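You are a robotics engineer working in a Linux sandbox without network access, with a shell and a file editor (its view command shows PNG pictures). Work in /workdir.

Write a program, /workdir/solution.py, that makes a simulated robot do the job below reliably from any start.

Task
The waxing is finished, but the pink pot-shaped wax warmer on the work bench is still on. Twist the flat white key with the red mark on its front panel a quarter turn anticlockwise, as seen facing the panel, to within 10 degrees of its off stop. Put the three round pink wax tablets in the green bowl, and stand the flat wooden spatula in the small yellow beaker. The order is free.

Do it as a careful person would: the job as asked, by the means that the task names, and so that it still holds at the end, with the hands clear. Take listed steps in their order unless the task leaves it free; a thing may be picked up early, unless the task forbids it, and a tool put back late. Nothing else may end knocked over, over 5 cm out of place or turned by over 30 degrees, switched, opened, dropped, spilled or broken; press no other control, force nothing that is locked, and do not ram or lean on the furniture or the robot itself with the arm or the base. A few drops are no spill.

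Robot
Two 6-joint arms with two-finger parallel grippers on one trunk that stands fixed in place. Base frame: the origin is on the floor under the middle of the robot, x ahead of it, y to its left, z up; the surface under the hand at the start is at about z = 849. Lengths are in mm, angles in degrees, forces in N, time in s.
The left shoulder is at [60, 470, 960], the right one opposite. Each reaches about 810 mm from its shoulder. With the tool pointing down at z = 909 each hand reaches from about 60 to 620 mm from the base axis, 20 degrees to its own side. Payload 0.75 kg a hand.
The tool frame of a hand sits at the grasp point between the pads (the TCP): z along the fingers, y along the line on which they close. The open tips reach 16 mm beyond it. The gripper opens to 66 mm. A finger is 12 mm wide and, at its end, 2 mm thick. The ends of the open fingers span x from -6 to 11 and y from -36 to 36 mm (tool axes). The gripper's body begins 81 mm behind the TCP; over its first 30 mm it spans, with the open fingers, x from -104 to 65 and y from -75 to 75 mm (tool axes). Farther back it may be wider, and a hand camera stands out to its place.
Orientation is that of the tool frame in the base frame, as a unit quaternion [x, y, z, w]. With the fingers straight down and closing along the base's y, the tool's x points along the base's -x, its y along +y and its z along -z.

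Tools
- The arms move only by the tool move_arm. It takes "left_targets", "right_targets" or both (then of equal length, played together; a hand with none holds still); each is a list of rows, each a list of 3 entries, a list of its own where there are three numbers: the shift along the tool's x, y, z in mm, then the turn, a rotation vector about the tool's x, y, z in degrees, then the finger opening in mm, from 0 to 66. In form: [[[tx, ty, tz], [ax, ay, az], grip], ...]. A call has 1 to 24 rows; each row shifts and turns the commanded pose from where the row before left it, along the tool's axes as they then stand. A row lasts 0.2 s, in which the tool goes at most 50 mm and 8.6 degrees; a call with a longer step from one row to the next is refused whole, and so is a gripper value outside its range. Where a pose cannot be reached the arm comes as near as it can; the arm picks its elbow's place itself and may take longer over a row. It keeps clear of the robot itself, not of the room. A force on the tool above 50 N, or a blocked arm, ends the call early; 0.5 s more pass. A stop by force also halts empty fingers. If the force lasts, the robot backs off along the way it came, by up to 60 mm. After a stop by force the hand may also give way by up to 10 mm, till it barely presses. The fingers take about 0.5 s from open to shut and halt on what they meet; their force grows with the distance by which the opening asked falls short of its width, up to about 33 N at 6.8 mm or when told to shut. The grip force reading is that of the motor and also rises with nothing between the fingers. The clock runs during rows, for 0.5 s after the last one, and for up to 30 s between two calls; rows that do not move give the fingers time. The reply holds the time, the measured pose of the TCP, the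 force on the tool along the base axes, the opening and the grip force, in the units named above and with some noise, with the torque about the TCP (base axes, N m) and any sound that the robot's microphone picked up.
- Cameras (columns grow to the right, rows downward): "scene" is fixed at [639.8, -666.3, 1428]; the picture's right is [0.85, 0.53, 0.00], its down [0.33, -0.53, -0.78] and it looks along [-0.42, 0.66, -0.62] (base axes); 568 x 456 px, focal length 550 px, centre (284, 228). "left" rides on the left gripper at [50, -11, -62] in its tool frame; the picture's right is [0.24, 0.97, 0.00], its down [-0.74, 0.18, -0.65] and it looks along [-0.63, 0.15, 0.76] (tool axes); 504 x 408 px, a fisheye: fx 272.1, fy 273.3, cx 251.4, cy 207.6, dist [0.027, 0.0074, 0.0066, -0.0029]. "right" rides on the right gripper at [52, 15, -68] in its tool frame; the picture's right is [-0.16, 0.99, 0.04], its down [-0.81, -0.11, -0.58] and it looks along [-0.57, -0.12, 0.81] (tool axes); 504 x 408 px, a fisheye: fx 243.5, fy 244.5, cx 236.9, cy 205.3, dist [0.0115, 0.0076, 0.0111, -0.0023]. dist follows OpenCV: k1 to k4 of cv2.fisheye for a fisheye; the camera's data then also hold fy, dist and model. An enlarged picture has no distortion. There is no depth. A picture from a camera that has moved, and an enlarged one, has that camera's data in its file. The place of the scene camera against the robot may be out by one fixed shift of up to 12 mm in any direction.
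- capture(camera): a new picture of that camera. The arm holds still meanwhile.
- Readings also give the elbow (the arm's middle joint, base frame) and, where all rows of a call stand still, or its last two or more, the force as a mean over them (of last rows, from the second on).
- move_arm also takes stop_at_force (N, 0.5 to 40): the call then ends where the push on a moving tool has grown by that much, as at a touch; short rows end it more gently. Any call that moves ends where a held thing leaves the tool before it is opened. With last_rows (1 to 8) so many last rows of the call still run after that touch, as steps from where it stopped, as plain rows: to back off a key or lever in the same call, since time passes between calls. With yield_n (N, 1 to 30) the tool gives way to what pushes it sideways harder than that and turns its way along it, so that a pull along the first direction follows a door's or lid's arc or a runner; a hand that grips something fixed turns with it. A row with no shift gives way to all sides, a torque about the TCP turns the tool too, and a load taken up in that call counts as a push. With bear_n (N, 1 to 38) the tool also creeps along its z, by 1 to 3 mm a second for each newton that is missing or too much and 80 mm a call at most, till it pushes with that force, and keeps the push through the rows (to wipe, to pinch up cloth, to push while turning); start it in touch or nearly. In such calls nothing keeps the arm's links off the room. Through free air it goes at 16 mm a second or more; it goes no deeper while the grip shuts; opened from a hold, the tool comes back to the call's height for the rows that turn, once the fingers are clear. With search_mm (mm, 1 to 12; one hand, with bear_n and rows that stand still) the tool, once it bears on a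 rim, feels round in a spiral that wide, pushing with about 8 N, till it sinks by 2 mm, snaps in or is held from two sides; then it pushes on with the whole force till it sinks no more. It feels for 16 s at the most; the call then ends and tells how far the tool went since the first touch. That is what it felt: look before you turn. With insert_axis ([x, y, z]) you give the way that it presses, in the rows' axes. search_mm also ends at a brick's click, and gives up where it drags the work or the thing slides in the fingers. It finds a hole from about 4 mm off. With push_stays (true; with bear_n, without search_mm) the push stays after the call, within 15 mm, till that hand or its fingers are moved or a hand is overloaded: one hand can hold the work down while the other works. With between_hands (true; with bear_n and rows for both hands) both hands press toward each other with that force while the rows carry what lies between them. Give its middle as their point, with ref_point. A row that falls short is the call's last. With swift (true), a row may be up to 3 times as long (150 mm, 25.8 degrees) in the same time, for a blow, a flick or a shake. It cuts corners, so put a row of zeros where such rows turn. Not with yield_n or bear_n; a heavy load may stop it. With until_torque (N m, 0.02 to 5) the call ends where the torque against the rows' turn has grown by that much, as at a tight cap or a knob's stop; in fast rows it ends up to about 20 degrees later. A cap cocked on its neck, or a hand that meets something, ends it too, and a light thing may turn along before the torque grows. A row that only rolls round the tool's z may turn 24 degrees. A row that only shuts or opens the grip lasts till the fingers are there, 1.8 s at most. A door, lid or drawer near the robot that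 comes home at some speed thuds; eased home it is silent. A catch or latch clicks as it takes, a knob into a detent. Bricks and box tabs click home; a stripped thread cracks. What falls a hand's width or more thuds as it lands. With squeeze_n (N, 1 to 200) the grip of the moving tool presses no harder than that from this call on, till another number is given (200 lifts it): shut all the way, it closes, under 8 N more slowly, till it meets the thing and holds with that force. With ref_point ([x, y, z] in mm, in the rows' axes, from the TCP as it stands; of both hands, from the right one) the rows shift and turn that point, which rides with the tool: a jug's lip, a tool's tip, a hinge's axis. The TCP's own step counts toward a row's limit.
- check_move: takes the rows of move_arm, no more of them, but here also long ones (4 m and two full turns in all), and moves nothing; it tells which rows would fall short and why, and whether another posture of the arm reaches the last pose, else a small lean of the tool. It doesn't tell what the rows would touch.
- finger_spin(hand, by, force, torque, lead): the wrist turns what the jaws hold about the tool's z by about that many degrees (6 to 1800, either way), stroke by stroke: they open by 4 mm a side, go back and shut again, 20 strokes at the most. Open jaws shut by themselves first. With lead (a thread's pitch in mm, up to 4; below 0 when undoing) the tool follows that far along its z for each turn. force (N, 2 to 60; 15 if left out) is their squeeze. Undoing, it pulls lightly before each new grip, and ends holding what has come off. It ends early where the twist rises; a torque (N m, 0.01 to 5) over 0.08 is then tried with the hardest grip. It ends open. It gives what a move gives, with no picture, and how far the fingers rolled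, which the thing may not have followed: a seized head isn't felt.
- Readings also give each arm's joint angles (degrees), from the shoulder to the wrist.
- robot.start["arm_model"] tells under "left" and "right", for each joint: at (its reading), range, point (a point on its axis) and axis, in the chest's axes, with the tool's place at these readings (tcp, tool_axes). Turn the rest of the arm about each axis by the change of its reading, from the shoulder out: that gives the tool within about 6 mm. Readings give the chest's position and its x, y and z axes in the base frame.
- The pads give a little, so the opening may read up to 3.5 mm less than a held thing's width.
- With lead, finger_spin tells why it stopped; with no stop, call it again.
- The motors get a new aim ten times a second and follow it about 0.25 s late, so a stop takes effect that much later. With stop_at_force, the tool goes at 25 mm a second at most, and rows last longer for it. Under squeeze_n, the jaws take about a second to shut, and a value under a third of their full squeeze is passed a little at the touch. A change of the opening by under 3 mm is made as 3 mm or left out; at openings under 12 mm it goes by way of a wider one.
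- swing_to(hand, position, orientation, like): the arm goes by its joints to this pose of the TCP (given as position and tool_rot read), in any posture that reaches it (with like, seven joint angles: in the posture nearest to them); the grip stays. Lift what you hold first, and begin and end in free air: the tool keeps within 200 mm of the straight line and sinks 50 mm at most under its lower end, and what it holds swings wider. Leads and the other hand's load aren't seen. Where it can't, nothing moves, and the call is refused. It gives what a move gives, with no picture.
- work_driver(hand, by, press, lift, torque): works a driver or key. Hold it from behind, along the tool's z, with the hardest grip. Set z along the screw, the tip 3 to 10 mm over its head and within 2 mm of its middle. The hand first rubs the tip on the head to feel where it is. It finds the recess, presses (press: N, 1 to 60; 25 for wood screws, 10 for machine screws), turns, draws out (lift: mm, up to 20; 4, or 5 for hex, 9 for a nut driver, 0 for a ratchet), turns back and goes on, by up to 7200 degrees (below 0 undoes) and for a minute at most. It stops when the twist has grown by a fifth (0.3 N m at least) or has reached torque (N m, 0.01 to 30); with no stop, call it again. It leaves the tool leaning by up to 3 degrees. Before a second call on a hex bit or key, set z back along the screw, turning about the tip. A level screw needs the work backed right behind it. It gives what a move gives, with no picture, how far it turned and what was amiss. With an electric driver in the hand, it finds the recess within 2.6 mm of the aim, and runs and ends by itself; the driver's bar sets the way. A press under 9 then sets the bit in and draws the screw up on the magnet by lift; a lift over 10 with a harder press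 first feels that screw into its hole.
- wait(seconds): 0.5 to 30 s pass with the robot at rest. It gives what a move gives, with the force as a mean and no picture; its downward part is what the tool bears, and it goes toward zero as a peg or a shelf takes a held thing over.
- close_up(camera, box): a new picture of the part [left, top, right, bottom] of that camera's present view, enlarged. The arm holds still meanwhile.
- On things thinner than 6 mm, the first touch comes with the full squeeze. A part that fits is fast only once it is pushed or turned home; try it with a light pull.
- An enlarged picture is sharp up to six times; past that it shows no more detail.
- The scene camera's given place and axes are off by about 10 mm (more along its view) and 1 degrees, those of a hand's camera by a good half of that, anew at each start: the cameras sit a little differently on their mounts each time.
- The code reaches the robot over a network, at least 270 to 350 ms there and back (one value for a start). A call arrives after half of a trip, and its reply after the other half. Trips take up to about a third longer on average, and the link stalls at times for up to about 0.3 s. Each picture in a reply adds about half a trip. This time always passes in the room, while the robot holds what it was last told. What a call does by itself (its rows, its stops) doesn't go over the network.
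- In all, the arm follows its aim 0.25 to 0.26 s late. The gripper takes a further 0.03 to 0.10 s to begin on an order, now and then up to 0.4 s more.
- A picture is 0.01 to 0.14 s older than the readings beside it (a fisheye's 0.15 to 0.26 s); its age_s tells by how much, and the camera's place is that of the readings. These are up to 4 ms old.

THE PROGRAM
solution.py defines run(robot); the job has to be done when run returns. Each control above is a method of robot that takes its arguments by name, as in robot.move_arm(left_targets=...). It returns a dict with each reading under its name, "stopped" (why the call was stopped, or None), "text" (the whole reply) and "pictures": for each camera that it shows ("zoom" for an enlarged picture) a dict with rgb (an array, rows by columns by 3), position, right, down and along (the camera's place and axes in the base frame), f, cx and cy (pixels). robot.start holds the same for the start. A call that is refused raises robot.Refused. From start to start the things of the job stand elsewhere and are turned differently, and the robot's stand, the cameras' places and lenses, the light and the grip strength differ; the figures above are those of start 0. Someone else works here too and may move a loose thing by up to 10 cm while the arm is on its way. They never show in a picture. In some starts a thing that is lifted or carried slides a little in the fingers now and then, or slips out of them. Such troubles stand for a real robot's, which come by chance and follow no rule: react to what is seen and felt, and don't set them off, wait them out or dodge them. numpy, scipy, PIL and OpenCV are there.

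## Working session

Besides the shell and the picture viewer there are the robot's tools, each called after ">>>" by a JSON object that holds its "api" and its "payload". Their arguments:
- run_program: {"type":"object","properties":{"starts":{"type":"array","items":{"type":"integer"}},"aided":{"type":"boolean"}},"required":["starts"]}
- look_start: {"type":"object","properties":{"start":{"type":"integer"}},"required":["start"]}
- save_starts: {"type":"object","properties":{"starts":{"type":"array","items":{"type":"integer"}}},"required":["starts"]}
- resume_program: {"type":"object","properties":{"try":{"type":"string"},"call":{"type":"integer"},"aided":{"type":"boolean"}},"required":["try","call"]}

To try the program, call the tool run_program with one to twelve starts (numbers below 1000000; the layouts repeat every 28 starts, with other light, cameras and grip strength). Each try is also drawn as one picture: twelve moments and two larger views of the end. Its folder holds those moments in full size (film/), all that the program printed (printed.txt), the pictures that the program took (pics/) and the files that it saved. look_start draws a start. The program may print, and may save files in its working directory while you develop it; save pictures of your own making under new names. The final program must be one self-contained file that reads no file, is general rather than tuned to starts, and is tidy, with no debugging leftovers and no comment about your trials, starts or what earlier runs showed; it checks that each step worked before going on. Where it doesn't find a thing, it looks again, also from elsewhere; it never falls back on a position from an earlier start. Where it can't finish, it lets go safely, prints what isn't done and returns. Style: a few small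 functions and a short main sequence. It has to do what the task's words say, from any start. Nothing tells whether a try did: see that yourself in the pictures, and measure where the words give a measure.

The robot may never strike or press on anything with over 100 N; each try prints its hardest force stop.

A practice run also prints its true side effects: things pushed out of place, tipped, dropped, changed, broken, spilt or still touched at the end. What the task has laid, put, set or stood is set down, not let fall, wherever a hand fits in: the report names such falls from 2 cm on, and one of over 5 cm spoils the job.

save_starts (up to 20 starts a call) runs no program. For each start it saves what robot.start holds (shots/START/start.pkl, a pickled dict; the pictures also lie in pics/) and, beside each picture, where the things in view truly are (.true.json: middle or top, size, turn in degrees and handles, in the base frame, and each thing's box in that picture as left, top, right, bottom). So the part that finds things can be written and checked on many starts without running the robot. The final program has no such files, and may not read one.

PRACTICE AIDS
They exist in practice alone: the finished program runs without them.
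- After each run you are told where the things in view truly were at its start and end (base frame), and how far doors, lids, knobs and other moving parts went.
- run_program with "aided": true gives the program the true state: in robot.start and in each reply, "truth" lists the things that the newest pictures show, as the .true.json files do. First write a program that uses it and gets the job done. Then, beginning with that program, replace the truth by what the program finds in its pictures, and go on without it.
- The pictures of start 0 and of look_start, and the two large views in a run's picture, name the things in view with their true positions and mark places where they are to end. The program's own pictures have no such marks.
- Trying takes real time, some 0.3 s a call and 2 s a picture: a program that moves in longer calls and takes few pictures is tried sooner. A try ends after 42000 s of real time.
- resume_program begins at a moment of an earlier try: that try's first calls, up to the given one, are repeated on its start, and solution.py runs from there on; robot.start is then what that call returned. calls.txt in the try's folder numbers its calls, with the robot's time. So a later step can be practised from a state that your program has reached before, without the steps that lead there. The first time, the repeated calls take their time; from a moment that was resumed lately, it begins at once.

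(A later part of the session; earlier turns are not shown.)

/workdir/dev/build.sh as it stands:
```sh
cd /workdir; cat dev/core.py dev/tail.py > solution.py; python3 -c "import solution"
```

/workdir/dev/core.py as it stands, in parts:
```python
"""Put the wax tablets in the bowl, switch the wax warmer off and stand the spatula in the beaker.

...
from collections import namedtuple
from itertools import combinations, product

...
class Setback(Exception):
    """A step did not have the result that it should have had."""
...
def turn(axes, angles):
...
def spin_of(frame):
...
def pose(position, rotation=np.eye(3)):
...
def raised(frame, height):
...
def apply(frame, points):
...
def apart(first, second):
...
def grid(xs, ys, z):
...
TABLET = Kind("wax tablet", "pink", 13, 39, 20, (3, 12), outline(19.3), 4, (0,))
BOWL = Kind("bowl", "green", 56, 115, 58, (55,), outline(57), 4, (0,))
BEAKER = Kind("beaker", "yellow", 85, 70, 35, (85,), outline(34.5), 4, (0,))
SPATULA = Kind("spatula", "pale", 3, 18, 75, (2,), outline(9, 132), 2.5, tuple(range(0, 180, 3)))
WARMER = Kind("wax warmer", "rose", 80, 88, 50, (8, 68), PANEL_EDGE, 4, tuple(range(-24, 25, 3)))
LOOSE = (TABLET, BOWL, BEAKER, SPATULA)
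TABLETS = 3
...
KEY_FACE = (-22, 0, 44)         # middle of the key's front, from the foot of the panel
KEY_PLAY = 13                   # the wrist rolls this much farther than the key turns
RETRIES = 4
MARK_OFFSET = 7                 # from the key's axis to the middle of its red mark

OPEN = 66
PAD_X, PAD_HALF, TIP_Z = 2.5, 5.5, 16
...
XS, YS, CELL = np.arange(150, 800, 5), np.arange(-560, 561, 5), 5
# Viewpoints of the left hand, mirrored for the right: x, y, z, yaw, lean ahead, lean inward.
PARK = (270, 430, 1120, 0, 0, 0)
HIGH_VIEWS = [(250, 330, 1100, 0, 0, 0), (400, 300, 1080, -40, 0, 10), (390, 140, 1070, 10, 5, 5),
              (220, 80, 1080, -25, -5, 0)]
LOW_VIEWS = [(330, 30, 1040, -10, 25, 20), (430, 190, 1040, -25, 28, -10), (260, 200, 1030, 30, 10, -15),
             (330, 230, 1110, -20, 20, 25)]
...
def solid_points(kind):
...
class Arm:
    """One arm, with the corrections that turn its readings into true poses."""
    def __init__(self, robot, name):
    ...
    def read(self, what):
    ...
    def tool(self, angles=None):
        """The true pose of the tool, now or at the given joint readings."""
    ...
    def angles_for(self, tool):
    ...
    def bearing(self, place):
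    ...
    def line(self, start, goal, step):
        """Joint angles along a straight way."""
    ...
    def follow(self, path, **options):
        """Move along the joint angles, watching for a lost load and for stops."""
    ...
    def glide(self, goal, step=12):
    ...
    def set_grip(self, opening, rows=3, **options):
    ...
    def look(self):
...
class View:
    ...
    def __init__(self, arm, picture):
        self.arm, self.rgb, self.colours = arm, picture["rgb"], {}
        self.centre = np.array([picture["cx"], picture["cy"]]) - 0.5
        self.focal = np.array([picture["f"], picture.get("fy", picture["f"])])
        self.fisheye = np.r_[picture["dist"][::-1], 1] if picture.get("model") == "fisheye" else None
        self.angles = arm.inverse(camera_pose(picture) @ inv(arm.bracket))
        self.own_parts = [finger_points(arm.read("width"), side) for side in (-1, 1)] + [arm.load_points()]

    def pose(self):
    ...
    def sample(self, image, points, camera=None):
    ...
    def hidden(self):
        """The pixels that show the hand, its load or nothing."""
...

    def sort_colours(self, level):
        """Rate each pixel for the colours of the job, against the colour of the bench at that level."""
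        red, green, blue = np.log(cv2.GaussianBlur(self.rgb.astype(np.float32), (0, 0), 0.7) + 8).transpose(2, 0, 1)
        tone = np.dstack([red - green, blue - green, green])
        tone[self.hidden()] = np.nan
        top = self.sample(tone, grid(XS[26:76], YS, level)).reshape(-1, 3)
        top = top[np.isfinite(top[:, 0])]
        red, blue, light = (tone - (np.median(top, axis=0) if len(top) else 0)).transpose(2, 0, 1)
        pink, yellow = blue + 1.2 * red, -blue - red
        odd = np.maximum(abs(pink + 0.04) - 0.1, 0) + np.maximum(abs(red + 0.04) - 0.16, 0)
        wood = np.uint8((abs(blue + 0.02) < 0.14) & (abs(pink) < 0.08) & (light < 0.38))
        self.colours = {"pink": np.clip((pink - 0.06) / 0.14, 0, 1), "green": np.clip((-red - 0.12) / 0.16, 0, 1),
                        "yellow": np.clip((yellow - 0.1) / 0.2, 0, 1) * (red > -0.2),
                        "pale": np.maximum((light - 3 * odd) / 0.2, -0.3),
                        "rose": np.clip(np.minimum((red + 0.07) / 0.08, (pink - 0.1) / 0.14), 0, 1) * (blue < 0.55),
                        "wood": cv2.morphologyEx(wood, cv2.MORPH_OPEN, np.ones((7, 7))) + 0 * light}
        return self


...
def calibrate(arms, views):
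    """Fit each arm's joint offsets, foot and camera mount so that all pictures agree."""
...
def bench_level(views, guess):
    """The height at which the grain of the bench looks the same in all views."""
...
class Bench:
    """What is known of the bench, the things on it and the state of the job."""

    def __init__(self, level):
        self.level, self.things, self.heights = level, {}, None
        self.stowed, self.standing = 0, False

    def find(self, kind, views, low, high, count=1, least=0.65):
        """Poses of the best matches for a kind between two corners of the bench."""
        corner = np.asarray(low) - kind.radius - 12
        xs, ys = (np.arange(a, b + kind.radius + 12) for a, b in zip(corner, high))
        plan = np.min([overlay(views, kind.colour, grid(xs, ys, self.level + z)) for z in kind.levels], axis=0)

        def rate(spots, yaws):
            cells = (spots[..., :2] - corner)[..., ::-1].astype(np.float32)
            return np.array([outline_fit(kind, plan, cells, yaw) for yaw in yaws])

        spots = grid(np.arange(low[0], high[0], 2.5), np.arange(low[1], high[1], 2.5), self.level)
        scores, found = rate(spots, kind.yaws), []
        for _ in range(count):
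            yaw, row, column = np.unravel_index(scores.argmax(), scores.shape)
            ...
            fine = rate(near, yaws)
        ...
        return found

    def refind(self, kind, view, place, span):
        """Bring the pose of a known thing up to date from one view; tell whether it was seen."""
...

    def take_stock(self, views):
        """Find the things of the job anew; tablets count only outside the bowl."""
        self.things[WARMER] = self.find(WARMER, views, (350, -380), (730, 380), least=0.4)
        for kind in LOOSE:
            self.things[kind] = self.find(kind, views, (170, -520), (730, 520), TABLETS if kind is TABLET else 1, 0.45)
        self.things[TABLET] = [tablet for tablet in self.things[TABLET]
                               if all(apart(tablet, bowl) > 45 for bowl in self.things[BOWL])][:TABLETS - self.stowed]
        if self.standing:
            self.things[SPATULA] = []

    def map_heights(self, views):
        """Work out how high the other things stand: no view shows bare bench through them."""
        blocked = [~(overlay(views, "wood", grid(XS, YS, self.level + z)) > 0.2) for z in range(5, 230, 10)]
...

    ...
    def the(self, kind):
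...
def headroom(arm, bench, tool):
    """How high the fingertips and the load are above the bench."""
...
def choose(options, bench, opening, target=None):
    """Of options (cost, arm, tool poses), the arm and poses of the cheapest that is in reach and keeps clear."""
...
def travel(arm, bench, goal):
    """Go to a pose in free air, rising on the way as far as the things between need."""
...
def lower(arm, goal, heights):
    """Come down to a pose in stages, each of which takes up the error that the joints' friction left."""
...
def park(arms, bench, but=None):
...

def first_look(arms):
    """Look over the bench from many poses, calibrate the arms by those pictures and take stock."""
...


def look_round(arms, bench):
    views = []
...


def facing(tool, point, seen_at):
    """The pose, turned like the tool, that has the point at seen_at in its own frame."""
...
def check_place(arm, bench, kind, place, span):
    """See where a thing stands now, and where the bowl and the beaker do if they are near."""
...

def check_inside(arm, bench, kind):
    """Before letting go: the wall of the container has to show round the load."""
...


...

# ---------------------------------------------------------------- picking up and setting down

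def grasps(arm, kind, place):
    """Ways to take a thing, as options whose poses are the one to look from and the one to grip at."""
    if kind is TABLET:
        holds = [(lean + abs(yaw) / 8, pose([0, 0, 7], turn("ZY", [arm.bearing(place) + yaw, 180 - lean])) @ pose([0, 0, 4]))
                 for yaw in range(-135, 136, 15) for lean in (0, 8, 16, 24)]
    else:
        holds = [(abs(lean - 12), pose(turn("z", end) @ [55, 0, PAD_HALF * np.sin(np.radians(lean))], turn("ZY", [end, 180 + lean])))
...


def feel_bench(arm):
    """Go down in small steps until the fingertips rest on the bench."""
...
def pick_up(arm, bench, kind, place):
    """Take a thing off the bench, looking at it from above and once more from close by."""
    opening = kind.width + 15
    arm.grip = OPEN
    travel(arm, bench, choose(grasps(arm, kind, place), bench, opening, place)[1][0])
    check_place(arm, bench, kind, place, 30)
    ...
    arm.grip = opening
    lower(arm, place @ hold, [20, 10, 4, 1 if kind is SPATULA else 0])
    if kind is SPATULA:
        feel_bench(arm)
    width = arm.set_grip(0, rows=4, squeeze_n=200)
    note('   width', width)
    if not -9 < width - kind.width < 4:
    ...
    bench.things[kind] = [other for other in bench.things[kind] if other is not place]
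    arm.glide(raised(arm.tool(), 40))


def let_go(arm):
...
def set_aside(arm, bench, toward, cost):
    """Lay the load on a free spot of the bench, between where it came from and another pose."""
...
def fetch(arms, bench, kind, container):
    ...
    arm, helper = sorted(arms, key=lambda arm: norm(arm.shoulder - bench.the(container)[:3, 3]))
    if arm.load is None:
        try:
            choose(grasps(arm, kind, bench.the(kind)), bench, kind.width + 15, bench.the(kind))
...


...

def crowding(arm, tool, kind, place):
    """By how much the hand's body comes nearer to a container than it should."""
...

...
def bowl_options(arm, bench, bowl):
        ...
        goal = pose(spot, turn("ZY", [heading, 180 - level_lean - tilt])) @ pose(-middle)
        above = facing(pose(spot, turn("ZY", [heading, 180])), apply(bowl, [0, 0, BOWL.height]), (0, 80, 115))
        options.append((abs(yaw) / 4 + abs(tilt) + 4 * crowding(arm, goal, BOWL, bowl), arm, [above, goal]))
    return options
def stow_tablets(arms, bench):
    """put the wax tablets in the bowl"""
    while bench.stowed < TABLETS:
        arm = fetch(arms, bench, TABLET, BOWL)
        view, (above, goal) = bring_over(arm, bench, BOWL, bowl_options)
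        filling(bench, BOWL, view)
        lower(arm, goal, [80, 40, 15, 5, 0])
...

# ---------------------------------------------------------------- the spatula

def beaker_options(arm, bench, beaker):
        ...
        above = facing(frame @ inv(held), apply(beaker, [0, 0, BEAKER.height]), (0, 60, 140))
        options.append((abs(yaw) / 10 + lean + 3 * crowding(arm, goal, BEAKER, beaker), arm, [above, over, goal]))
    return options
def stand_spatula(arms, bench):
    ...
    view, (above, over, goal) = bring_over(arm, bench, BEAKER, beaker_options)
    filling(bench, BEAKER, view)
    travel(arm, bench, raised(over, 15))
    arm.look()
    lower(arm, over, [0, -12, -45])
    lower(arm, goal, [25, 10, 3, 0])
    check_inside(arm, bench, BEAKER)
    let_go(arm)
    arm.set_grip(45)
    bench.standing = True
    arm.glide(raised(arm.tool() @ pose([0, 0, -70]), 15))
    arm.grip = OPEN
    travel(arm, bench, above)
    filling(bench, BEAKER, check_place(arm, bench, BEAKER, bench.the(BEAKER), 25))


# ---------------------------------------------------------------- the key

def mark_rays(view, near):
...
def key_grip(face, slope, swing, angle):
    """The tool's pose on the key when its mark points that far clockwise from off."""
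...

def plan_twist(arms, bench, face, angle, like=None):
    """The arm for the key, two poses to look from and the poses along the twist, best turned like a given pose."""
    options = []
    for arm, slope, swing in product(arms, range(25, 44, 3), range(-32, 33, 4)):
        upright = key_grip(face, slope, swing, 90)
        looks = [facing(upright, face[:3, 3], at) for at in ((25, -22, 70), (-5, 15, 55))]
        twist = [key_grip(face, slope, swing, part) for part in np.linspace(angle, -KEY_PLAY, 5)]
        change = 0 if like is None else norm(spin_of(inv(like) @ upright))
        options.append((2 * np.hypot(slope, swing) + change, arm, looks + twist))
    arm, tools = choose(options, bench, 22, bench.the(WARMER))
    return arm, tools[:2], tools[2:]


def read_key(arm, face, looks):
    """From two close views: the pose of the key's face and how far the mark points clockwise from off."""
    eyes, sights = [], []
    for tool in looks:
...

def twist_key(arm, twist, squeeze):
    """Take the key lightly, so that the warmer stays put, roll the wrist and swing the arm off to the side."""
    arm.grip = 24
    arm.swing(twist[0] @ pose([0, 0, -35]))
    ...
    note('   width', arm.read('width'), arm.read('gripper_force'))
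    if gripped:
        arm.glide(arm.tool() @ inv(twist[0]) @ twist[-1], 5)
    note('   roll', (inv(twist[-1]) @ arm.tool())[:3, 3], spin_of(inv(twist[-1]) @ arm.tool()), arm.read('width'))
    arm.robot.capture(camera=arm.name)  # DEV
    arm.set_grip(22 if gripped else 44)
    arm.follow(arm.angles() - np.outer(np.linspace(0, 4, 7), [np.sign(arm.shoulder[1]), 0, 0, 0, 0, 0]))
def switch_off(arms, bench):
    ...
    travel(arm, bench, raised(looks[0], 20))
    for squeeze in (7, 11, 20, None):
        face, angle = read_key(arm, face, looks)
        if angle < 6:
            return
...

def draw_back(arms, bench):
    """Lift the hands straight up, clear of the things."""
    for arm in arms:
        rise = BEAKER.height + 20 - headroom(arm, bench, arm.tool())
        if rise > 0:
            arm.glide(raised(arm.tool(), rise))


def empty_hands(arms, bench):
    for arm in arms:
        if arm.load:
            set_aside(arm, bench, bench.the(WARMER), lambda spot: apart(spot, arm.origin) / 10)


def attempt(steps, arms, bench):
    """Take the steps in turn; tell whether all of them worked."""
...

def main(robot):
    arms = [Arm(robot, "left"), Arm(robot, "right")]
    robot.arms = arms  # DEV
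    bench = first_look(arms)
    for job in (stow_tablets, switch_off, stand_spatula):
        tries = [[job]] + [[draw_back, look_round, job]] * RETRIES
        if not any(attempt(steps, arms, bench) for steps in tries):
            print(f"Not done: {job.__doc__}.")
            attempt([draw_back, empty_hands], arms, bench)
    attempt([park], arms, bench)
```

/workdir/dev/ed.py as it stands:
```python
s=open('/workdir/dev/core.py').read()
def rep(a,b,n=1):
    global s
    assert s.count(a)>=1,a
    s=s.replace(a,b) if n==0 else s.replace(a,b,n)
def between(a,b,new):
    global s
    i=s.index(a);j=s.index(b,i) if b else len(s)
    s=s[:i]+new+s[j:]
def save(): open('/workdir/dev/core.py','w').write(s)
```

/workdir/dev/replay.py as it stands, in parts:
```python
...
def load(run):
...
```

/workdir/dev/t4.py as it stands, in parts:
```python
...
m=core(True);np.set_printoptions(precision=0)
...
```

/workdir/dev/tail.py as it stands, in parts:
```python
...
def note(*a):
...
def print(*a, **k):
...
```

```bash
cd /workdir && ls runs/009_start10/pics | grep png | tail -50 | tr '\n' ' '; grep "choose" runs/009_start10/notes.txt | tail -22 | cut -c1-200; for r in 009_start26 009_start4 009_start13; do echo $r; sed -n '/switch_off/,/stand_spatula/p' runs/$r/notes.txt | cut -c1-180; done
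```

```text
262_left.png 265_left.png 269_right.png 272_right.png 276_right.png 279_right.png 283_left.png 291_left.png 304_zoom.png 307_zoom.png 315_left.png 322_zoom.png 325_zoom.png 338_left.png 341_left.png 344_left.png 347_left.png 352_right.png 355_right.png 358_right.png 361_right.png 366_right.png 369_right.png 372_right.png 375_right.png 379_left.png 382_left.png 386_left.png 389_left.png 395_zoom.png 398_zoom.png 411_left.png 414_left.png 417_left.png 421_left.png 425_right.png 428_right.png 431_right.png 434_right.png 441_zoom.png 444_zoom.png 452_left.png 458_zoom.png 462_zoom.png 468_right.png 472_right.png 486_right.png 489_right.png 498_right.png 507_right.png [81]    choose 0 left slack 31 gap 34 [-34.6  48.4  59.8   1.5  72.3   0.4] [   0.   -0. -100.]
[81]    choose 0 left slack 31 gap 34 [-34.6  48.4  59.8   1.5  72.3   0.4] [   0.   -0. -100.]
[84]    choose 0 left slack 31 gap 29 [-34.4  48.4  59.8   1.5  72.2   0.4] [   0.   -0. -100.]
[88]    choose 0 left slack 31 gap 29 [-34.4  48.4  59.8   1.5  72.3   0.4] [   0.   -0. -100.]
[94]    choose 0 left slack 33 gap 31 [-25.   27.1  91.    1.5  62.4   0.4] [   0.   -0. -100.]
[131]    choose 0 left slack 34 gap 31 [-24.8  26.7  91.6   1.5  62.2   0.4] [   0.   -0. -100.]
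[168]    choose 0 left slack 34 gap 31 [-24.8  26.7  91.6   1.5  62.2   0.4] [   0.   -0. -100.]
[205]    choose 0 left slack 34 gap 31 [-24.8  26.7  91.6   1.5  62.2   0.4] [   0.   -0. -100.]
[242]    choose 0 left slack 34 gap 31 [-24.7  26.6  91.7   1.5  62.2   0.4] [   0.   -0. -100.]
[253]    choose 0 left slack 31 gap 34 [-34.4  48.3  59.7   1.5  72.4   0.4] [   0.   -0. -100.]
[260]    choose 87 left slack 15 gap 32 [ -36.8   56.1   53.3   36.3   26.9 -149.2] [ 73.2 -22.7 -64.3]
[267]    choose 86 left slack 16 gap 32 [ -37.    58.    49.8   34.8   28.3 -147.6] [ 73.2 -22.7 -64.3]
[284]    choose 86 left slack 16 gap 48 [ -35.9   59.3   47.4   32.3   28.6 -144.3] [ 73.2 -22.7 -64.3]
[345]    choose 86 left slack 15 gap 32 [ -37.    60.4   45.    35.8   31.8 -149.6] [ 74.2 -18.9 -64.3]
[353]    choose 85 left slack 17 gap 54 [ -35.4   61.9   42.5   33.    31.9 -146. ] [ 74.2 -18.9 -64.3]
[388]    choose 164 left slack 9 gap 5 [-24.6  60.5  54.4 -84.2  21.5 -21.1] [ 61.8 -66.3 -42.3]
[396]    choose 127 left slack 6 gap 11 [-25.   60.7  54.2 -85.4  17.5 -19.5] [ 66.2 -61.8 -42.3]
[413]    choose 1 right slack 19 gap 68 [  63.2   45.8   65.8   -7.9   62.1 -126.6] [ 19.9   5.9 -97.8]
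[415]    choose 1 right slack 19 gap 68 [  63.2   45.8   65.8   -7.9   62.1 -126.6] [ 19.9   5.9 -97.8]
[419]    choose 1 right slack 19 gap 66 [  63.2   46.    65.4   -7.9   62.3 -126.3] [ 20.    5.8 -97.8]
[423]    choose 0 right slack 33 gap 66 [  62.9   45.5   66.3   -7.7   61.6 -128.1] [ 19.8   6.3 -97.8]
[431]    choose 40 right slack 4 gap 96 [ 58.7  47.7  57.1 -59.3  85.6 105.4] [ 74.2 -46.3 -48.5]
009_start26
[263] switch_off
[263]    choose 88 right slack 19 gap 21 [ 43.8  59.5  45.9 -40.5  45.3 -32.1] [ 73.    3.6 -68.2]
[270]    mark 1.24 22.7
[273]    mark 1.10 22.1
[273]    key [606.4 -65.1 888.8] miss 0.0 angle 90.2 from guess [7.1 5.4 0.2]
[273]    choose 90 right slack 17 gap 21 [ 43.7  61.8  41.4 -39.   46.8 -34.2] [ 73.    3.6 -68.2]
[278]    near [ -2.5  -0.1 -39.1] [  1.6  -1.6 -21.4] [ -0.2   0.6 -11.4] [-1.5  1.1 -5.5] [-1.8  2.6 -1.3]
[279]    width 10.7 7.9
[280]   !! move_arm {'stopped': 'stopped in row 13 (right hand): the held thing left the tool; the commanded pose is now the measured one', 'stopped in row 13 (right hand)': 'the h
[280] PRINT Setback: the right arm was stopped: stopped in row 13 (right hand): the held thing left the tool; the commanded pose is now the measured one
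[280] draw_back
[281] look_round
[285]   TRUE wax warmer dial (631.0, -60.0, 889.0) None None 89.1
[288]   TRUE wax warmer (726.0, -75.0, 898.0) -99.0 0 None
[308]    find wax warmer 0.73 [627.9 -58.1 844.6] -8.1
[308]    find wax tablet 0.89 [458.3 -77.  844.6] 0.0
[308]    find wax tablet 0.89 [450.  206.7 844.6] 0.0
[308]    find wax tablet 0.86 [524.2 -98.8 844.6] 0.0
[308]    find bowl 0.95 [446.2 208.5 844.6] 0.0
[308]    find beaker 0.52 [ 467.3 -268.6  844.6] 0.0
[308]    find spatula 1.00 [ 345.4 -158.3  844.6] 37.7
[308] switch_off
[308]    choose 84 right slack 10 gap 17 [ 48.   69.   32.6 -53.5  56.7 -23.2] [ 82.1 -11.8 -55.9]
[313]    mark 1.17 20.3
[316]    mark 1.15 20.2
[316]    key [617.6 -57.7 888.8] miss 0.0 angle 89.2 from guess [11.5 -2.7  0.3]
[316]    choose 84 right slack 8 gap 18 [ 47.   70.9  28.6 -52.3  56.9 -25.8] [ 82.1 -11.8 -55.9]
[321]    near [ -2.3   0.6 -36.1] [ -0.3  -0.9 -22.4] [  0.3  -0.6 -11.8] [-1.1  0.8 -4.8] [ 0.1 -1.2  0.5]
[322]    width 8.7 17.2
[323]   !! move_arm {'heard': 'click'}
[323]    roll [ 1.2 -1.2  2.4] [0.3 0.5 1. ] 14.6
[324]   TRUE wax warmer dial (637.0, -60.0, 889.0) None None -0.0
[324]   TRUE wax warmer (733.0, -68.0, 898.0) -95.0 0 None
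[330]   TRUE wax warmer dial (632.0, -52.0, 889.0) None None 0.0
[330]   TRUE wax warmer (727.0, -67.0, 898.0) -99.0 0 None
[330]    mark 1.16 28.4
[333]    mark 1.09 27.7
[333]    key [619.3 -48.8 887.6] miss 0.0 angle 0.0 from guess [ 1.7  9.  -1.2]
[333] stand_spatula
009_start4
[173] switch_off
[173]    choose 75 right slack 13 gap 18 [ 59.8  66.1  40.4 -64.7  50.7 -10.7] [ 85.3   8.3 -51.5]
[179]    mark 1.01 26.3
[182]    mark 0.89 22.5
[182]    key [535.3  25.1 890.9] miss 0.2 angle 89.8 from guess [ 4.3 -6.8  0.6]
[182]    choose 73 right slack 14 gap 19 [ 59.1  65.1  42.3 -65.3  49.7 -10.1] [ 85.3   8.3 -51.5]
[187]    near [  1.1  -1.4 -38.8] [ -1.   -1.4 -22. ] [  1.2  -0.5 -11.7] [-1.9  1.4 -4.3] [-0.4 -1.4 -0.9]
[188]    width 9.5 17.3
[189]   !! move_arm {'heard': 'click'}
[189]    roll [-0.5  0.5 -0.7] [-0.1  0.1  0.6] 14.4
[195]    mark 1.01 28.1
[198]    mark 0.88 25.0
[198]    key [538.8  25.8 889.6] miss 0.1 angle -0.9 from guess [ 3.5  0.6 -1.2]
[198] stand_spatula
009_start13
[191] switch_off
[191]    choose 84 right slack 19 gap 17 [ 52.4  59.5  48.  -54.2  60.9 -13.2] [ 78.1 -16.6 -60.2]
[197]    mark 1.05 24.6
[200]   TRUE wax tablet (301.0, 179.0, 860.0) 143.0 180 None
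[200]    mark 0.72 26.7
[200]    key [554.  -58.2 891.8] miss 0.1 angle 90.0 from guess [ 5.7  5.7 -0.9]
[200]    choose 85 right slack 17 gap 18 [ 52.3  61.6  44.2 -53.4  61.7 -15. ] [ 78.1 -16.6 -60.2]
[205]    near [ -2.6   0.2 -37.5] [  0.5  -1.3 -21.1] [  1.4  -0.2 -12. ] [-0.6  1.2 -4.3] [ 1.1  0.9 -0.5]
[206]    width 10.6 12.2
[207]   !! move_arm {'heard': 'click'}
[207]    roll [-1.9  0.2 -1. ] [-0.1 -0.1  1.2] 15.4
[214]    mark 1.00 25.7
[217]    mark 0.80 27.9
[217]    key [557.8 -55.2 890.8] miss 0.1 angle 0.5 from guess [ 3.8  3.  -1.1]
[217] stand_spatula
```

```bash
cd /workdir && P=runs/009_start10/pics; python3 dev/mont.py view/k.png 3 1 $P/304_zoom.png $P/307_zoom.png $P/315_left.png $P/322_zoom.png $P/325_zoom.png $P/452_left.png; python3 -c "
import json
for t in json.load(open('shots/10/pics/000_scene.true.json')) if False else []: print(t)
"; ls shots/10 shots/10/* | head -20; sed -n '/^\[401\]/,/stand_spatula/p' runs/009_start10/notes.txt | cut -c1-200
```

```text
shots/10/start.pkl

shots/10:
pics
start.pkl

shots/10/pics:
000_left.json
000_left.png
000_left.true.json
000_right.json
000_right.png
000_right.true.json
000_scene.json
000_scene.png
000_scene.true.json
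[401]    near [  6.2   4.6 -34.5] [ -1.1   0.4 -23.7] [ -0.6   0.8 -12.3] [-1.4  0.8 -4.5] [ 0.4 -0.3  1.2]
[402]    width 9.9 11.5
[403]   !! move_arm {'heard': 'click'}
[403]    roll [ 3.5 -0.9  2.8] [0.4 0.4 0.1] 12.6
[404]   TRUE wax warmer dial (702.0, 110.0, 894.0) None None -0.0
[404]   TRUE wax warmer (796.0, 91.0, 902.0) -102.0 0 None
[410]    mark 0.97 22.3
[413]    mark 0.88 20.1
[413]    key [690.8 113.5 892.3] miss 0.2 angle -0.1 from guess [ 5.9 -3.3 -1. ]
[413] stand_spatula
```

View /workdir/view/k.png

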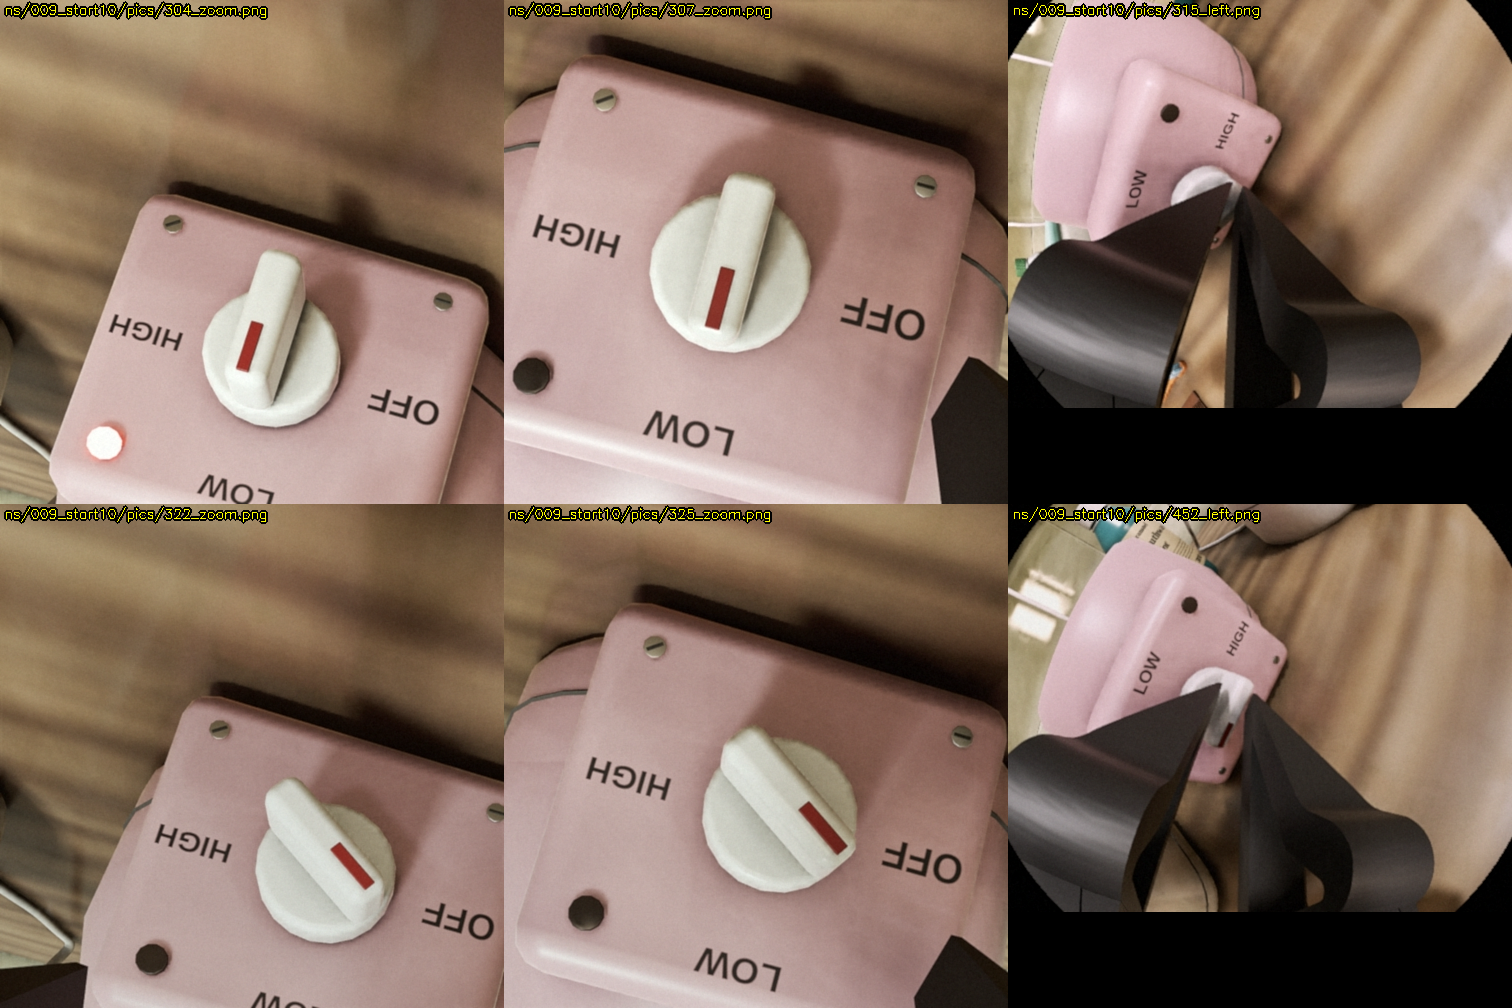

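```bash
cd /workdir/dev && cp core.py core_v2.py && cat > e1.py <<'EOF'
from ed import *
rep('''RETRIES = 4
MARK_OFFSET = 7                 # from the key's axis to the middle of its red mark
''','''MARK_OFFSET = 7                 # from the key's axis to the middle of its red mark
RETRIES = 7
''')
rep('''        self.arm, self.rgb, self.colours = arm, picture["rgb"], {}''','''        self.arm, self.rgb, self.colours, self.plain = arm, picture["rgb"], {}, None''')
between('    def sort_colours','        pink, yellow =','''    def sort_colours(self, level, plain=None):
        """Rate each pixel for the colours of the job, against the plain tone of the bench at that level."""
        red, green, blue = np.log(cv2.GaussianBlur(self.rgb.astype(np.float32), (0, 0), 0.7) + 8).transpose(2, 0, 1)
        tone = np.dstack([red - green, blue - green, green])
        tone[self.hidden()] = np.nan
        self.plain = np.nanmedian(self.sample(tone, grid(XS[26:76], YS, level)), axis=(0, 1)) if plain is None else plain
        red, blue, light = (tone - self.plain).transpose(2, 0, 1)
''')
between('    def __init__(self, level):','    def find(','''    def __init__(self):
        self.level, self.heights = 849, None
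        self.things = {kind: [] for kind in (*LOOSE, WARMER)}
        self.tried, self.stowed, self.filled, self.standing = [], 0, 0, False

''')
between('    def take_stock','    def map_heights','''    def take_stock(self, views):
        """Find the things of the job anew. Tablets count only outside the bowl; those tried least often come first."""
        self.things[WARMER] = self.find(WARMER, views, (350, -380), (730, 380), least=0.3) or self.things[WARMER]
        for kind in (BOWL, BEAKER):
            self.things[kind] = self.find(kind, views, *BENCH_AREA, least=0.45) or self.things[kind]
        self.things[SPATULA] = self.find(SPATULA, views, *BENCH_AREA)
        tablets = [tablet for tablet in self.find(TABLET, views, *BENCH_AREA, count=TABLETS + 2, least=0.45)
                   if all(apart(tablet, bowl) > 45 for bowl in self.things[BOWL])]
        tablets.sort(key=lambda tablet: sum(apart(tablet, spot) < 25 for spot in self.tried) // 2)
        self.things[TABLET] = tablets[:TABLETS - self.stowed]

''')
rep('''# Viewpoints of the left''','''BENCH_AREA = (170, -520), (730, 520)
# Viewpoints of the left''')
between('def first_look','def look_round','''def first_look(arms, bench):
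    """Look over the bench from many poses, calibrate the arms by those pictures and take stock."""
    views = []
    for arm in arms:
        arm.swing(arm.viewpoint(*PARK))
    for arm in arms:
        for viewpoint in HIGH_VIEWS + LOW_VIEWS:
            arm.swing(arm.viewpoint(*viewpoint))
            views.append(arm.look())
        arm.swing(arm.viewpoint(*PARK))
    calibrate(arms, views)
    bench.level = bench_level(views, bench.level)
    note('level', bench.level, *[np.r_[arm.offsets, arm.shift, (inv(arm.bracket) @ arm.camera)[:3, 3]] for arm in arms])
    bench.take_stock([view.sort_colours(bench.level) for view in views])
    bench.map_heights(views)


''')
between('def check_inside','# ---------------------------------------------------------------- picking','''def check_inside(arm, bench, kind, earlier):
    """Before letting go: the wall of the container has to show round the load."""
    view = arm.look().sort_colours(bench.level, earlier.plain)
    wall = apply(bench.the(kind), 0.9 * solid_points(kind)[None, len(kind.edge):])
    colour = view.sample(view.colours[kind.colour], wall)
    note('   inside', np.sum(colour > 0.4), np.sum(colour <= 0.4))
    if np.sum(colour <= 0.4) > np.sum(colour > 0.4):
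        raise Setback(f"the {arm.load.name} is not in the {kind.name}")


def filling(arm, bench, kind):
    """Look into a container: the area of its mouth that is not of its own colour, in square mm."""
    view = check_place(arm, bench, kind, bench.the(kind), 110)
    span = np.arange(-kind.radius, kind.radius + 1.0)
    cells = grid(span, span, kind.height)
    colour = view.sample(view.colours[kind.colour], apply(bench.the(kind), cells))
    area = np.sum((colour < 0.4) & (norm(cells[..., :2], axis=-1) < kind.radius - 6))
    note('   filling', kind.name, area, np.sum(np.isnan(colour) & (norm(cells[..., :2], axis=-1) < kind.radius - 6)))
    return area


''')
between('    if kind is TABLET:\n        holds','    else:\n        holds','''    if kind is TABLET:
        holds = [(lean + abs(yaw) / 8, pose([0, 0, 7], turn("ZY", [arm.bearing(place) + yaw, 180 - lean])) @ pose([0, 0, 6.5]))
                 for yaw in range(-135, 136, 15) for lean in (0, 8, 16, 24)]
''')
rep('''    arm.grip = OPEN
    travel(arm, bench, choose(grasps''','''    arm.grip = OPEN
    travel(arm, bench, choose(grasps''')
rep('''    lower(arm, place @ hold, [20, 10, 4, 1 if kind is SPATULA else 0])
    if kind is SPATULA:
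        feel_bench(arm)
    width = arm.set_grip(0, rows=4, squeeze_n=200)
    note('   width', width)''','''    lower(arm, place @ hold, [20, 10, 4, 1])
    feel_bench(arm)
    width = arm.set_grip(0, rows=4, squeeze_n=200 if kind is SPATULA else 15)
    note('   width', width, arm.read('gripper_force'))''')
rep('''    arm.glide(raised(arm.tool(), 40))
''','''    arm.glide(raised(arm.tool(), 45))
    note('   lifted', arm.read('width'), arm.read('gripper_force'))
''')
between('    if arm.load is None:\n        try:','def crowding','''    bench.tried.append(bench.the(kind).copy())
    try:
        choose(grasps(arm, kind, bench.the(kind)), bench, kind.width + 15, bench.the(kind))
    except OutOfReach:
        park([arm], bench)
        pick_up(helper, bench, kind, bench.the(kind))
        set_aside(helper, bench, bench.the(container), lambda spot: max(norm(spot[:3, 3] - arm.shoulder), 560) / 2)
    park([helper], bench)
    pick_up(arm, bench, kind, bench.the(kind))
    return arm


def bring_over(arm, bench, kind, options):
    """Carry the load to a container and see where that stands now; give the view and the poses for putting it in."""
    place, rise = bench.the(kind), 0
    for _ in range(5):
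        look, *tools = choose(options(arm, bench, place), bench, arm.read("width") + 10, place)[1]
        travel(arm, bench, raised(look, rise))
        before, view = place.copy(), arm.look().sort_colours(bench.level)
        seen = bench.refind(kind, view, place, 110)
        if seen and apart(before, place) < 15:
            return view, [place @ inv(before) @ tool for tool in tools]
        rise = 0 if seen else min(rise + 70, 110)
    raise Setback(f"the {kind.name} is not where it was seen")


''')
rep('''        above = facing(pose(spot, turn("ZY", [heading, 180])), apply(bowl, [0, 0, BOWL.height]), (0, 80, 115))
        options.append((abs(yaw) / 4 + abs(tilt) + 4 * crowding(arm, goal, BOWL, bowl), arm, [above, goal]))''',
'''        beside, above = (facing(pose(spot, turn("ZY", [heading, 180])), apply(bowl, [0, 0, BOWL.height]), seen_at)
                         for seen_at in ((0, 60, 45), (0, 0, 115)))
        options.append((abs(yaw) / 4 + abs(tilt) + 4 * crowding(arm, goal, BOWL, bowl), arm, [beside, above, goal]))''')
between('        filling(bench, BOWL, view)','# ---------------------------------------------------------------- the spatula','''        lower(arm, goal, [70, 35, 15, 5, 0])
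        check_inside(arm, bench, BOWL, view)
        let_go(arm)
        arm.glide(raised(goal, 70))
        arm.grip = OPEN
        arm.glide(above)
        before, bench.filled = bench.filled, filling(arm, bench, BOWL)
        if bench.filled < before + 100:
            raise Setback("the tablet does not show in the bowl")
        bench.stowed += 1


''')
rep('''arm, [above, over, goal]))''','''arm, [above, above, over, goal]))''')
between('    filling(bench, BEAKER, view)','# ---------------------------------------------------------------- the key','''    travel(arm, bench, raised(over, 15))
    arm.look()  # DEV
    lower(arm, over, [0, -12, -45])
    lower(arm, goal, [25, 10, 3, 0])
    check_inside(arm, bench, BEAKER, view)
    let_go(arm)
    arm.set_grip(45)
    bench.standing = True
    arm.glide(raised(arm.tool() @ pose([0, 0, -70]), 15))
    arm.grip = OPEN
    travel(arm, bench, above)
    if filling(arm, bench, BEAKER) < 150:
        raise Setback("the spatula does not show in the beaker")


''')
between('def plan_twist','def read_key','''def plan_twist(arms, bench, face, angle, like=None):
    """The arm for the key, two poses to look from and the poses along the twist, best turned like a given pose."""
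    options, angles = [], np.linspace(angle, -KEY_PLAY, 5)
    flanks = [face[:3, :3] @ turn("x", part)[:, 2] for part in angles]
    for arm, slope, swing in product(arms, range(23, 42, 3), range(-32, 33, 4)):
        upright = key_grip(face, max(slope, 32), swing, 90)
        looks = [facing(upright, face[:3, 3], at) for at in ((25, -22, 70), (-5, 15, 55))]
        twist = [key_grip(face, np.interp(part, (0, 90), (slope, max(slope, 32))), swing, part) for part in angles]
        askew = np.degrees(np.arcsin([abs(tool[:3, 2] @ flank) for tool, flank in zip(twist, flanks)]))
        change = 0 if like is None else norm(spin_of(inv(like) @ upright))
        options.append((6 * askew.max() + askew[0] + change, arm, looks + twist))
    arm, tools = choose(options, bench, 22, bench.the(WARMER))
    return arm, tools[:2], tools[2:]


''')
between('def twist_key','    arm.grip = 24','''def twist_key(arm, twist, squeeze):
    """Take the key by its flanks, turn it and swing the arm off to the side."""
''')
rep('''    if gripped:
        arm.glide(arm.tool() @ inv(twist[0]) @ twist[-1], 5)
''','''    if gripped:
        tools = [arm.tool() @ inv(twist[0]) @ tool for tool in twist]
        with suppress(Setback):
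            arm.follow([arm.angles()] + [angles for pair in zip(tools, tools[1:]) for angles in arm.line(*pair, 5)[1:]])
''')
rep('from itertools','from contextlib import suppress\nfrom itertools')
rep('''(7, 11, 20, None):
        face, angle = read_key(arm, face, looks)
''','''(18, 30, None):
        face, angle = read_key(arm, face, looks)
        bench.the(WARMER)[:2, 3] = apply(face, -np.array(KEY_FACE))[:2]
''')
between('def draw_back','def attempt','''def draw_back(arms, bench):
    """Lift the hands straight up, clear of the things, and lay down what they hold."""
    for arm in arms:
        if not arm.load and arm.grip < 20:
            arm.set_grip(arm.read("width") + 12)
        rise = BEAKER.height + 20 - headroom(arm, bench, arm.tool())
        if rise > 0:
            arm.glide(raised(arm.tool(), rise))
        if arm.load:
            set_aside(arm, bench, arm.tool(), lambda spot: apart(spot, arm.origin) / 10)
        arm.grip = OPEN


''')
between('def main',None,'''def main(robot):
    arms, bench = [Arm(robot, "left"), Arm(robot, "right")], Bench()
    robot.arms = arms  # DEV
    jobs = {stow_tablets: "put the wax tablets in the bowl", switch_off: "switch the wax warmer off",
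            stand_spatula: "stand the spatula in the beaker"}
    if not any(attempt([first_look], arms, bench) for _ in range(3)):
        print(f"Not done: {', '.join(jobs.values())}.")
        return
    for job, aim in jobs.items():
        if not any(attempt(steps, arms, bench) for steps in [[job]] + [[draw_back, look_round, job]] * RETRIES):
            print(f"Not done: {aim}.")
            attempt([draw_back], arms, bench)
    attempt([park], arms, bench)
''')
for d in ("put the wax tablets in the bowl","stand the spatula in the beaker","switch the wax warmer off"):
    rep('    """%s"""\n'%d,'')
save()
EOF
python3 e1.py && sh build.sh && cat t4.py t1.py
```

```text
import sys,time,json,glob,re,os;sys.path.insert(0,'dev')
from replay import *
import numpy as np,cv2
m=core(True);np.set_printoptions(precision=0)
def world(n):
    T={}
    for f in glob.glob(f'shots/{n}/pics/*.true.json'):
        for t in json.load(open(f))['things']:
            if 'centre' in t:T[t['name'],tuple(t['centre'])]=t
    return list(T.values())
for lay in range(28):
    ns=[n for n in(lay,lay+28,lay+56) if os.path.exists(f'shots/{n}/start.pkl')]
    if not ns: print(lay,'none');continue
    n=max(ns,key=lambda n:len(world(n)));T=world(n)
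    if not T: print(lay,'none');continue
    class R: start=pickle.load(open(f'shots/{n}/start.pkl','rb'))
    arms=[m.Arm(R,x) for x in('left','right')]
    g=lambda nm:[t for t in T if t['name']==nm]
    lv=g('wax tablet')[0]['foot_top_z'][0];b=m.Bench(lv);b.heights=np.zeros((len(m.XS),len(m.YS)),np.uint8)
    K={'wax tablet':m.TABLET,'mask bowl':m.BOWL,'rinse beaker':m.BEAKER,'wooden spatula':m.SPATULA}
    for nm,k in K.items(): b.things[k]=[m.pose([*t['centre'][:2],lv],m.turn('z',t['yaw'])) for t in g(nm)]
    for t in T:
        if t['name'] not in K and 'size' in t and t['name']!='wax warmer':
            c=m.apply(m.pose(t['centre'],m.turn('z',t['yaw'])),np.array([(1,1,0),(1,-1,0),(-1,-1,0),(-1,1,0)])*t['size']/2)
            h=np.zeros_like(b.heights);cv2.fillConvexPoly(h,np.int32(((c[:,:2]-(m.XS[0],m.YS[0]))/5)[:,::-1].round()),min(250,t['foot_top_z'][1]-lv));b.heights=np.maximum(b.heights,h)
    out=[]
    def ch(o,room,op):
        r=m.choose(o,b,room,op);return '--' if r is None else '%s%d %s'%(r[1].name[0],r[0],m.choose.info[2].replace('slack ','s').replace(' gap ','g'))
    for k,op in((m.TABLET,62),(m.SPATULA,36)):
        for p in b.things[k]:
            r=[ch(m.grasps(a,k,p),b.room(p),op) for a in (arms if k is m.TABLET else arms[::-1])]
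            out.append(k.name[-6:-3]+' '+(r[0] if r[0]!='--' else 'RELAY '+r[1]+str(p[:2,3])))
    b.things[m.TABLET]=[]
    for d in g('wax warmer dial'):
        face=m.pose(np.array(d['centre'])-13*np.array(d['axis']),m.turn('z',np.degrees(d['axis'][1])))
        out.append('key%s '%face[:2,3]+' / '.join(ch(m.key_options([a],face,90),b.room(),22) for a in arms))
    print(lay,' | '.join(out))
import sys,time,os;sys.path.insert(0,'dev')
from replay import *
from mont import *
m=core(True);ims=[];N=[]
m.note=lambda *a:N.append('%s %s %s'%(a[1][-6:],a[2],a[3][:2].round())+(a[4] if 'warm' in a[1] else ''))
for run in sys.argv[1:]:
    arms,S=(views(m,run) if os.path.exists(run+'/log.pkl') else survey(m,run))[:2]
    b=m.Bench(m.bench_level(S,849));m.TABLETS=4;[v.sort_colours(b.level) for v in S];b.take_stock(S);b.map_heights(S)
    print(run,*N);N.clear()
    H=S[:4]+S[8:12];b.take_stock(H);b.find(m.SPATULA,H,(170,-500),(730,500),2);b.find(m.WARMER,H,(170,-500),(730,500),2);print('  high',*[n.split(' [')[0] for n in N]);N.clear()
    ims.append(cv2.resize(cv2.applyColorMap(b.heights,cv2.COLORMAP_TURBO),None,fx=2.2,fy=2.2,interpolation=0))
mont(ims,'view/a.png',3,.9)
```

```bash
cd /workdir/dev && cat > e2.py <<'EOF'
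from ed import *
rep('''        look, *tools = choose(options(arm, bench, place), bench, arm.read("width") + 10, place)[1]
        travel(arm, bench, raised(look, rise))''','''        tools = choose(options(arm, bench, place), bench, arm.read("width") + 10, place)[1]
        travel(arm, bench, raised(tools[0], rise))''')
rep('[above, above, over, goal]','[above, over, goal]')
rep('view, (above, goal) = bring_over','view, (_, above, goal) = bring_over')
rep('''        self.things[SPATULA] = self.find(SPATULA, views, *BENCH_AREA)
''','''        self.things[SPATULA] = self.find(SPATULA, views, *BENCH_AREA)
        self.standing = self.standing and not self.things[SPATULA]
''')
save()
EOF
python3 e2.py && sh build.sh && cd .. && python3 - <<'EOF'
s=open('dev/t4.py').read()
s=s.replace("b=m.Bench(lv);","b=m.Bench();b.level=lv;")
i=s.index("    def ch(")
s=s[:i]+'''    def inf(): i=m.choose.info;return '%s%d %s'%(i[1][0],i[0],i[2].replace('slack ','s').replace(' gap ','g'))
    def ch(o,op,p):
        try: m.choose(o,b,op,p);return inf()
        except m.OutOfReach: return '--'
    if len(sys.argv)>1:
      for k,op in((m.TABLET,54),(m.SPATULA,33)):
        for p in b.things[k]:
            r=[ch(m.grasps(a,k,p),op,p) for a in (arms if k is m.TABLET else arms[::-1])]
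            out.append(k.name[-6:-3]+' '+(r[0] if r[0]!='--' else 'RELAY '+r[1]+str(p[:2,3])))
    b.things[m.TABLET]=[]
    for d in g('wax warmer dial'):
        face=m.pose(np.array(d['centre'])-13*np.array(d['axis']),m.turn('z',np.degrees(d['axis'][1])))
        b.things[m.WARMER]=[face@m.pose(-np.array(m.KEY_FACE))]
        try:
            a,l,t=m.plan_twist(arms,b,face,90);z=face[:3,:3].T@t[-1][:3,2]
            out.append('key%s yaw %d '%(face[:2,3],np.degrees(d['axis'][1]))+inf()+' slope %.0f swing %.0f'%(-np.degrees(np.arcsin(z[2])),np.degrees(np.arctan2(z[1],z[0])))+str(a.angles_for(t[0]))+str(a.angles_for(t[-1])))
        except m.OutOfReach: out.append('key --')
    print(lay,' | '.join(out))
'''
open('dev/t4.py','w').write(s)
EOF
python3 dev/t4.py
```

```text
0 key[550. -26.] yaw 2 r170 s19g12 slope 23 swing 0[ 54.  59.  53. -66.  47.  91.][ 55.  60.  58. -83.  48.   5.]
1 key[607.  57.] yaw 5 l203 s3g23 slope 23 swing -24[-43.  55.  60.  68.  23. -80.][-44.  56.  66. 105.  24. 131.]
2 key[610.  60.] yaw 5 l204 s2g23 slope 23 swing -24[-43.  55.  60.  65.  23. -77.][-43.  55.  66. 103.  24. 133.]
3 key[580. -29.] yaw -5 r173 s11g13 slope 23 swing -0[ 53.  68.  36. -60.  56.  85.][ 54.  68.  41. -75.  56.  -4.]
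4 none
5 key[601. -71.] yaw 5 r162 s22g13 slope 23 swing -0[ 46.  57.  57. -67.  37.  87.][ 47.  57.  62. -89.  38.   6.]
6 key[521.  37.] yaw 1 r187 s10g10 slope 23 swing -0[ 60.  69.  32. -59.  58.  83.][ 62.  69.  38. -73.  57.  -6.]
7 key[563. -19.] yaw -4 r159 s12g16 slope 23 swing 0[ 55.  66.  40. -62.  55.  88.][ 56.  67.  45. -76.  55.  -1.]
8 key[566.  -5.] yaw -3 r170 s9g14 slope 23 swing -0[ 55.  70.  33. -60.  57.  84.][ 56.  70.  38. -74.  56.  -5.]
9 key[532.  41.] yaw 2 r193 s7g10 slope 23 swing 0[ 59.  72.  28. -58.  57.  80.][ 61.  71.  35. -73.  55.  -8.]
10 key[645. 100.] yaw -6 l182 s2g18 slope 23 swing -12[-37.  56.  59.  62.  17. -70.][-37.  56.  65. 112.  18. 133.]
11 key[571. -16.] yaw 4 r174 s11g15 slope 23 swing -8[ 54.  68.  36. -60.  55.  85.][ 55.  68.  41. -75.  55.  -7.]
12 key[591.  -7.] yaw 6 r170 s13g13 slope 23 swing -0[ 51.  66.  39. -59.  44.  78.][ 52.  66.  45. -78.  42.  -6.]
13 none
14 key[548.  50.] yaw 2 r178 s5g15 slope 23 swing 4[ 58.  74.  22. -55.  55.  73.][ 59.  72.  32. -71.  51. -12.]
15 key[516. -31.] yaw 1 r161 s24g13 slope 23 swing -0[ 57.  54.  61. -69.  49.  97.][ 58.  55.  65. -84.  51.  10.]
16 key[590.  11.] yaw 6 r189 s8g10 slope 23 swing -0[ 52.  71.  30. -56.  48.  73.][ 53.  69.  38. -74.  44. -11.]
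17 none
18 key[574. -43.] yaw -6 r186 s13g10 slope 23 swing 0[ 53.  65.  43. -63.  55.  90.][ 54.  66.  48. -77.  55.   1.]
19 key[551. -22.] yaw 0 r166 s18g13 slope 23 swing -0[ 55.  61.  48. -64.  51.  89.][ 56.  61.  53. -79.  52.   1.]
20 key[585.  10.] yaw -3 l203 s4g20 slope 23 swing -24[-45.  57.  58.  62.  17. -71.][-46.  58.  64. 112.  18. 128.]
21 key[596.  43.] yaw 5 r199 s0g13 slope 23 swing 8[ 52.  77.  16. -48.  46.  60.][ 53.  74.  29. -69.  39. -17.]
22 key[545.   3.] yaw -1 r165 s12g14 slope 23 swing 0[ 57.  66.  39. -62.  55.  87.][ 58.  67.  44. -76.  55.  -2.]
23 none
24 none
25 key[557. -62.] yaw -2 r170 s23g11 slope 23 swing -0[ 52.  55.  58. -67.  49.  94.][ 54.  56.  62. -83.  51.   7.]
26 key[608. -66.] yaw -6 r161 s13g15 slope 23 swing 0[ 48.  65.  41. -62.  52.  86.][ 50.  66.  46. -78.  51.  -1.]
27 key[599.  51.] yaw -4 l274 s1g34 slope 41 swing -8[-45.  58.  48.  42.  37. -59.][ -45.   58.   48.   42.   37. -164.]
```

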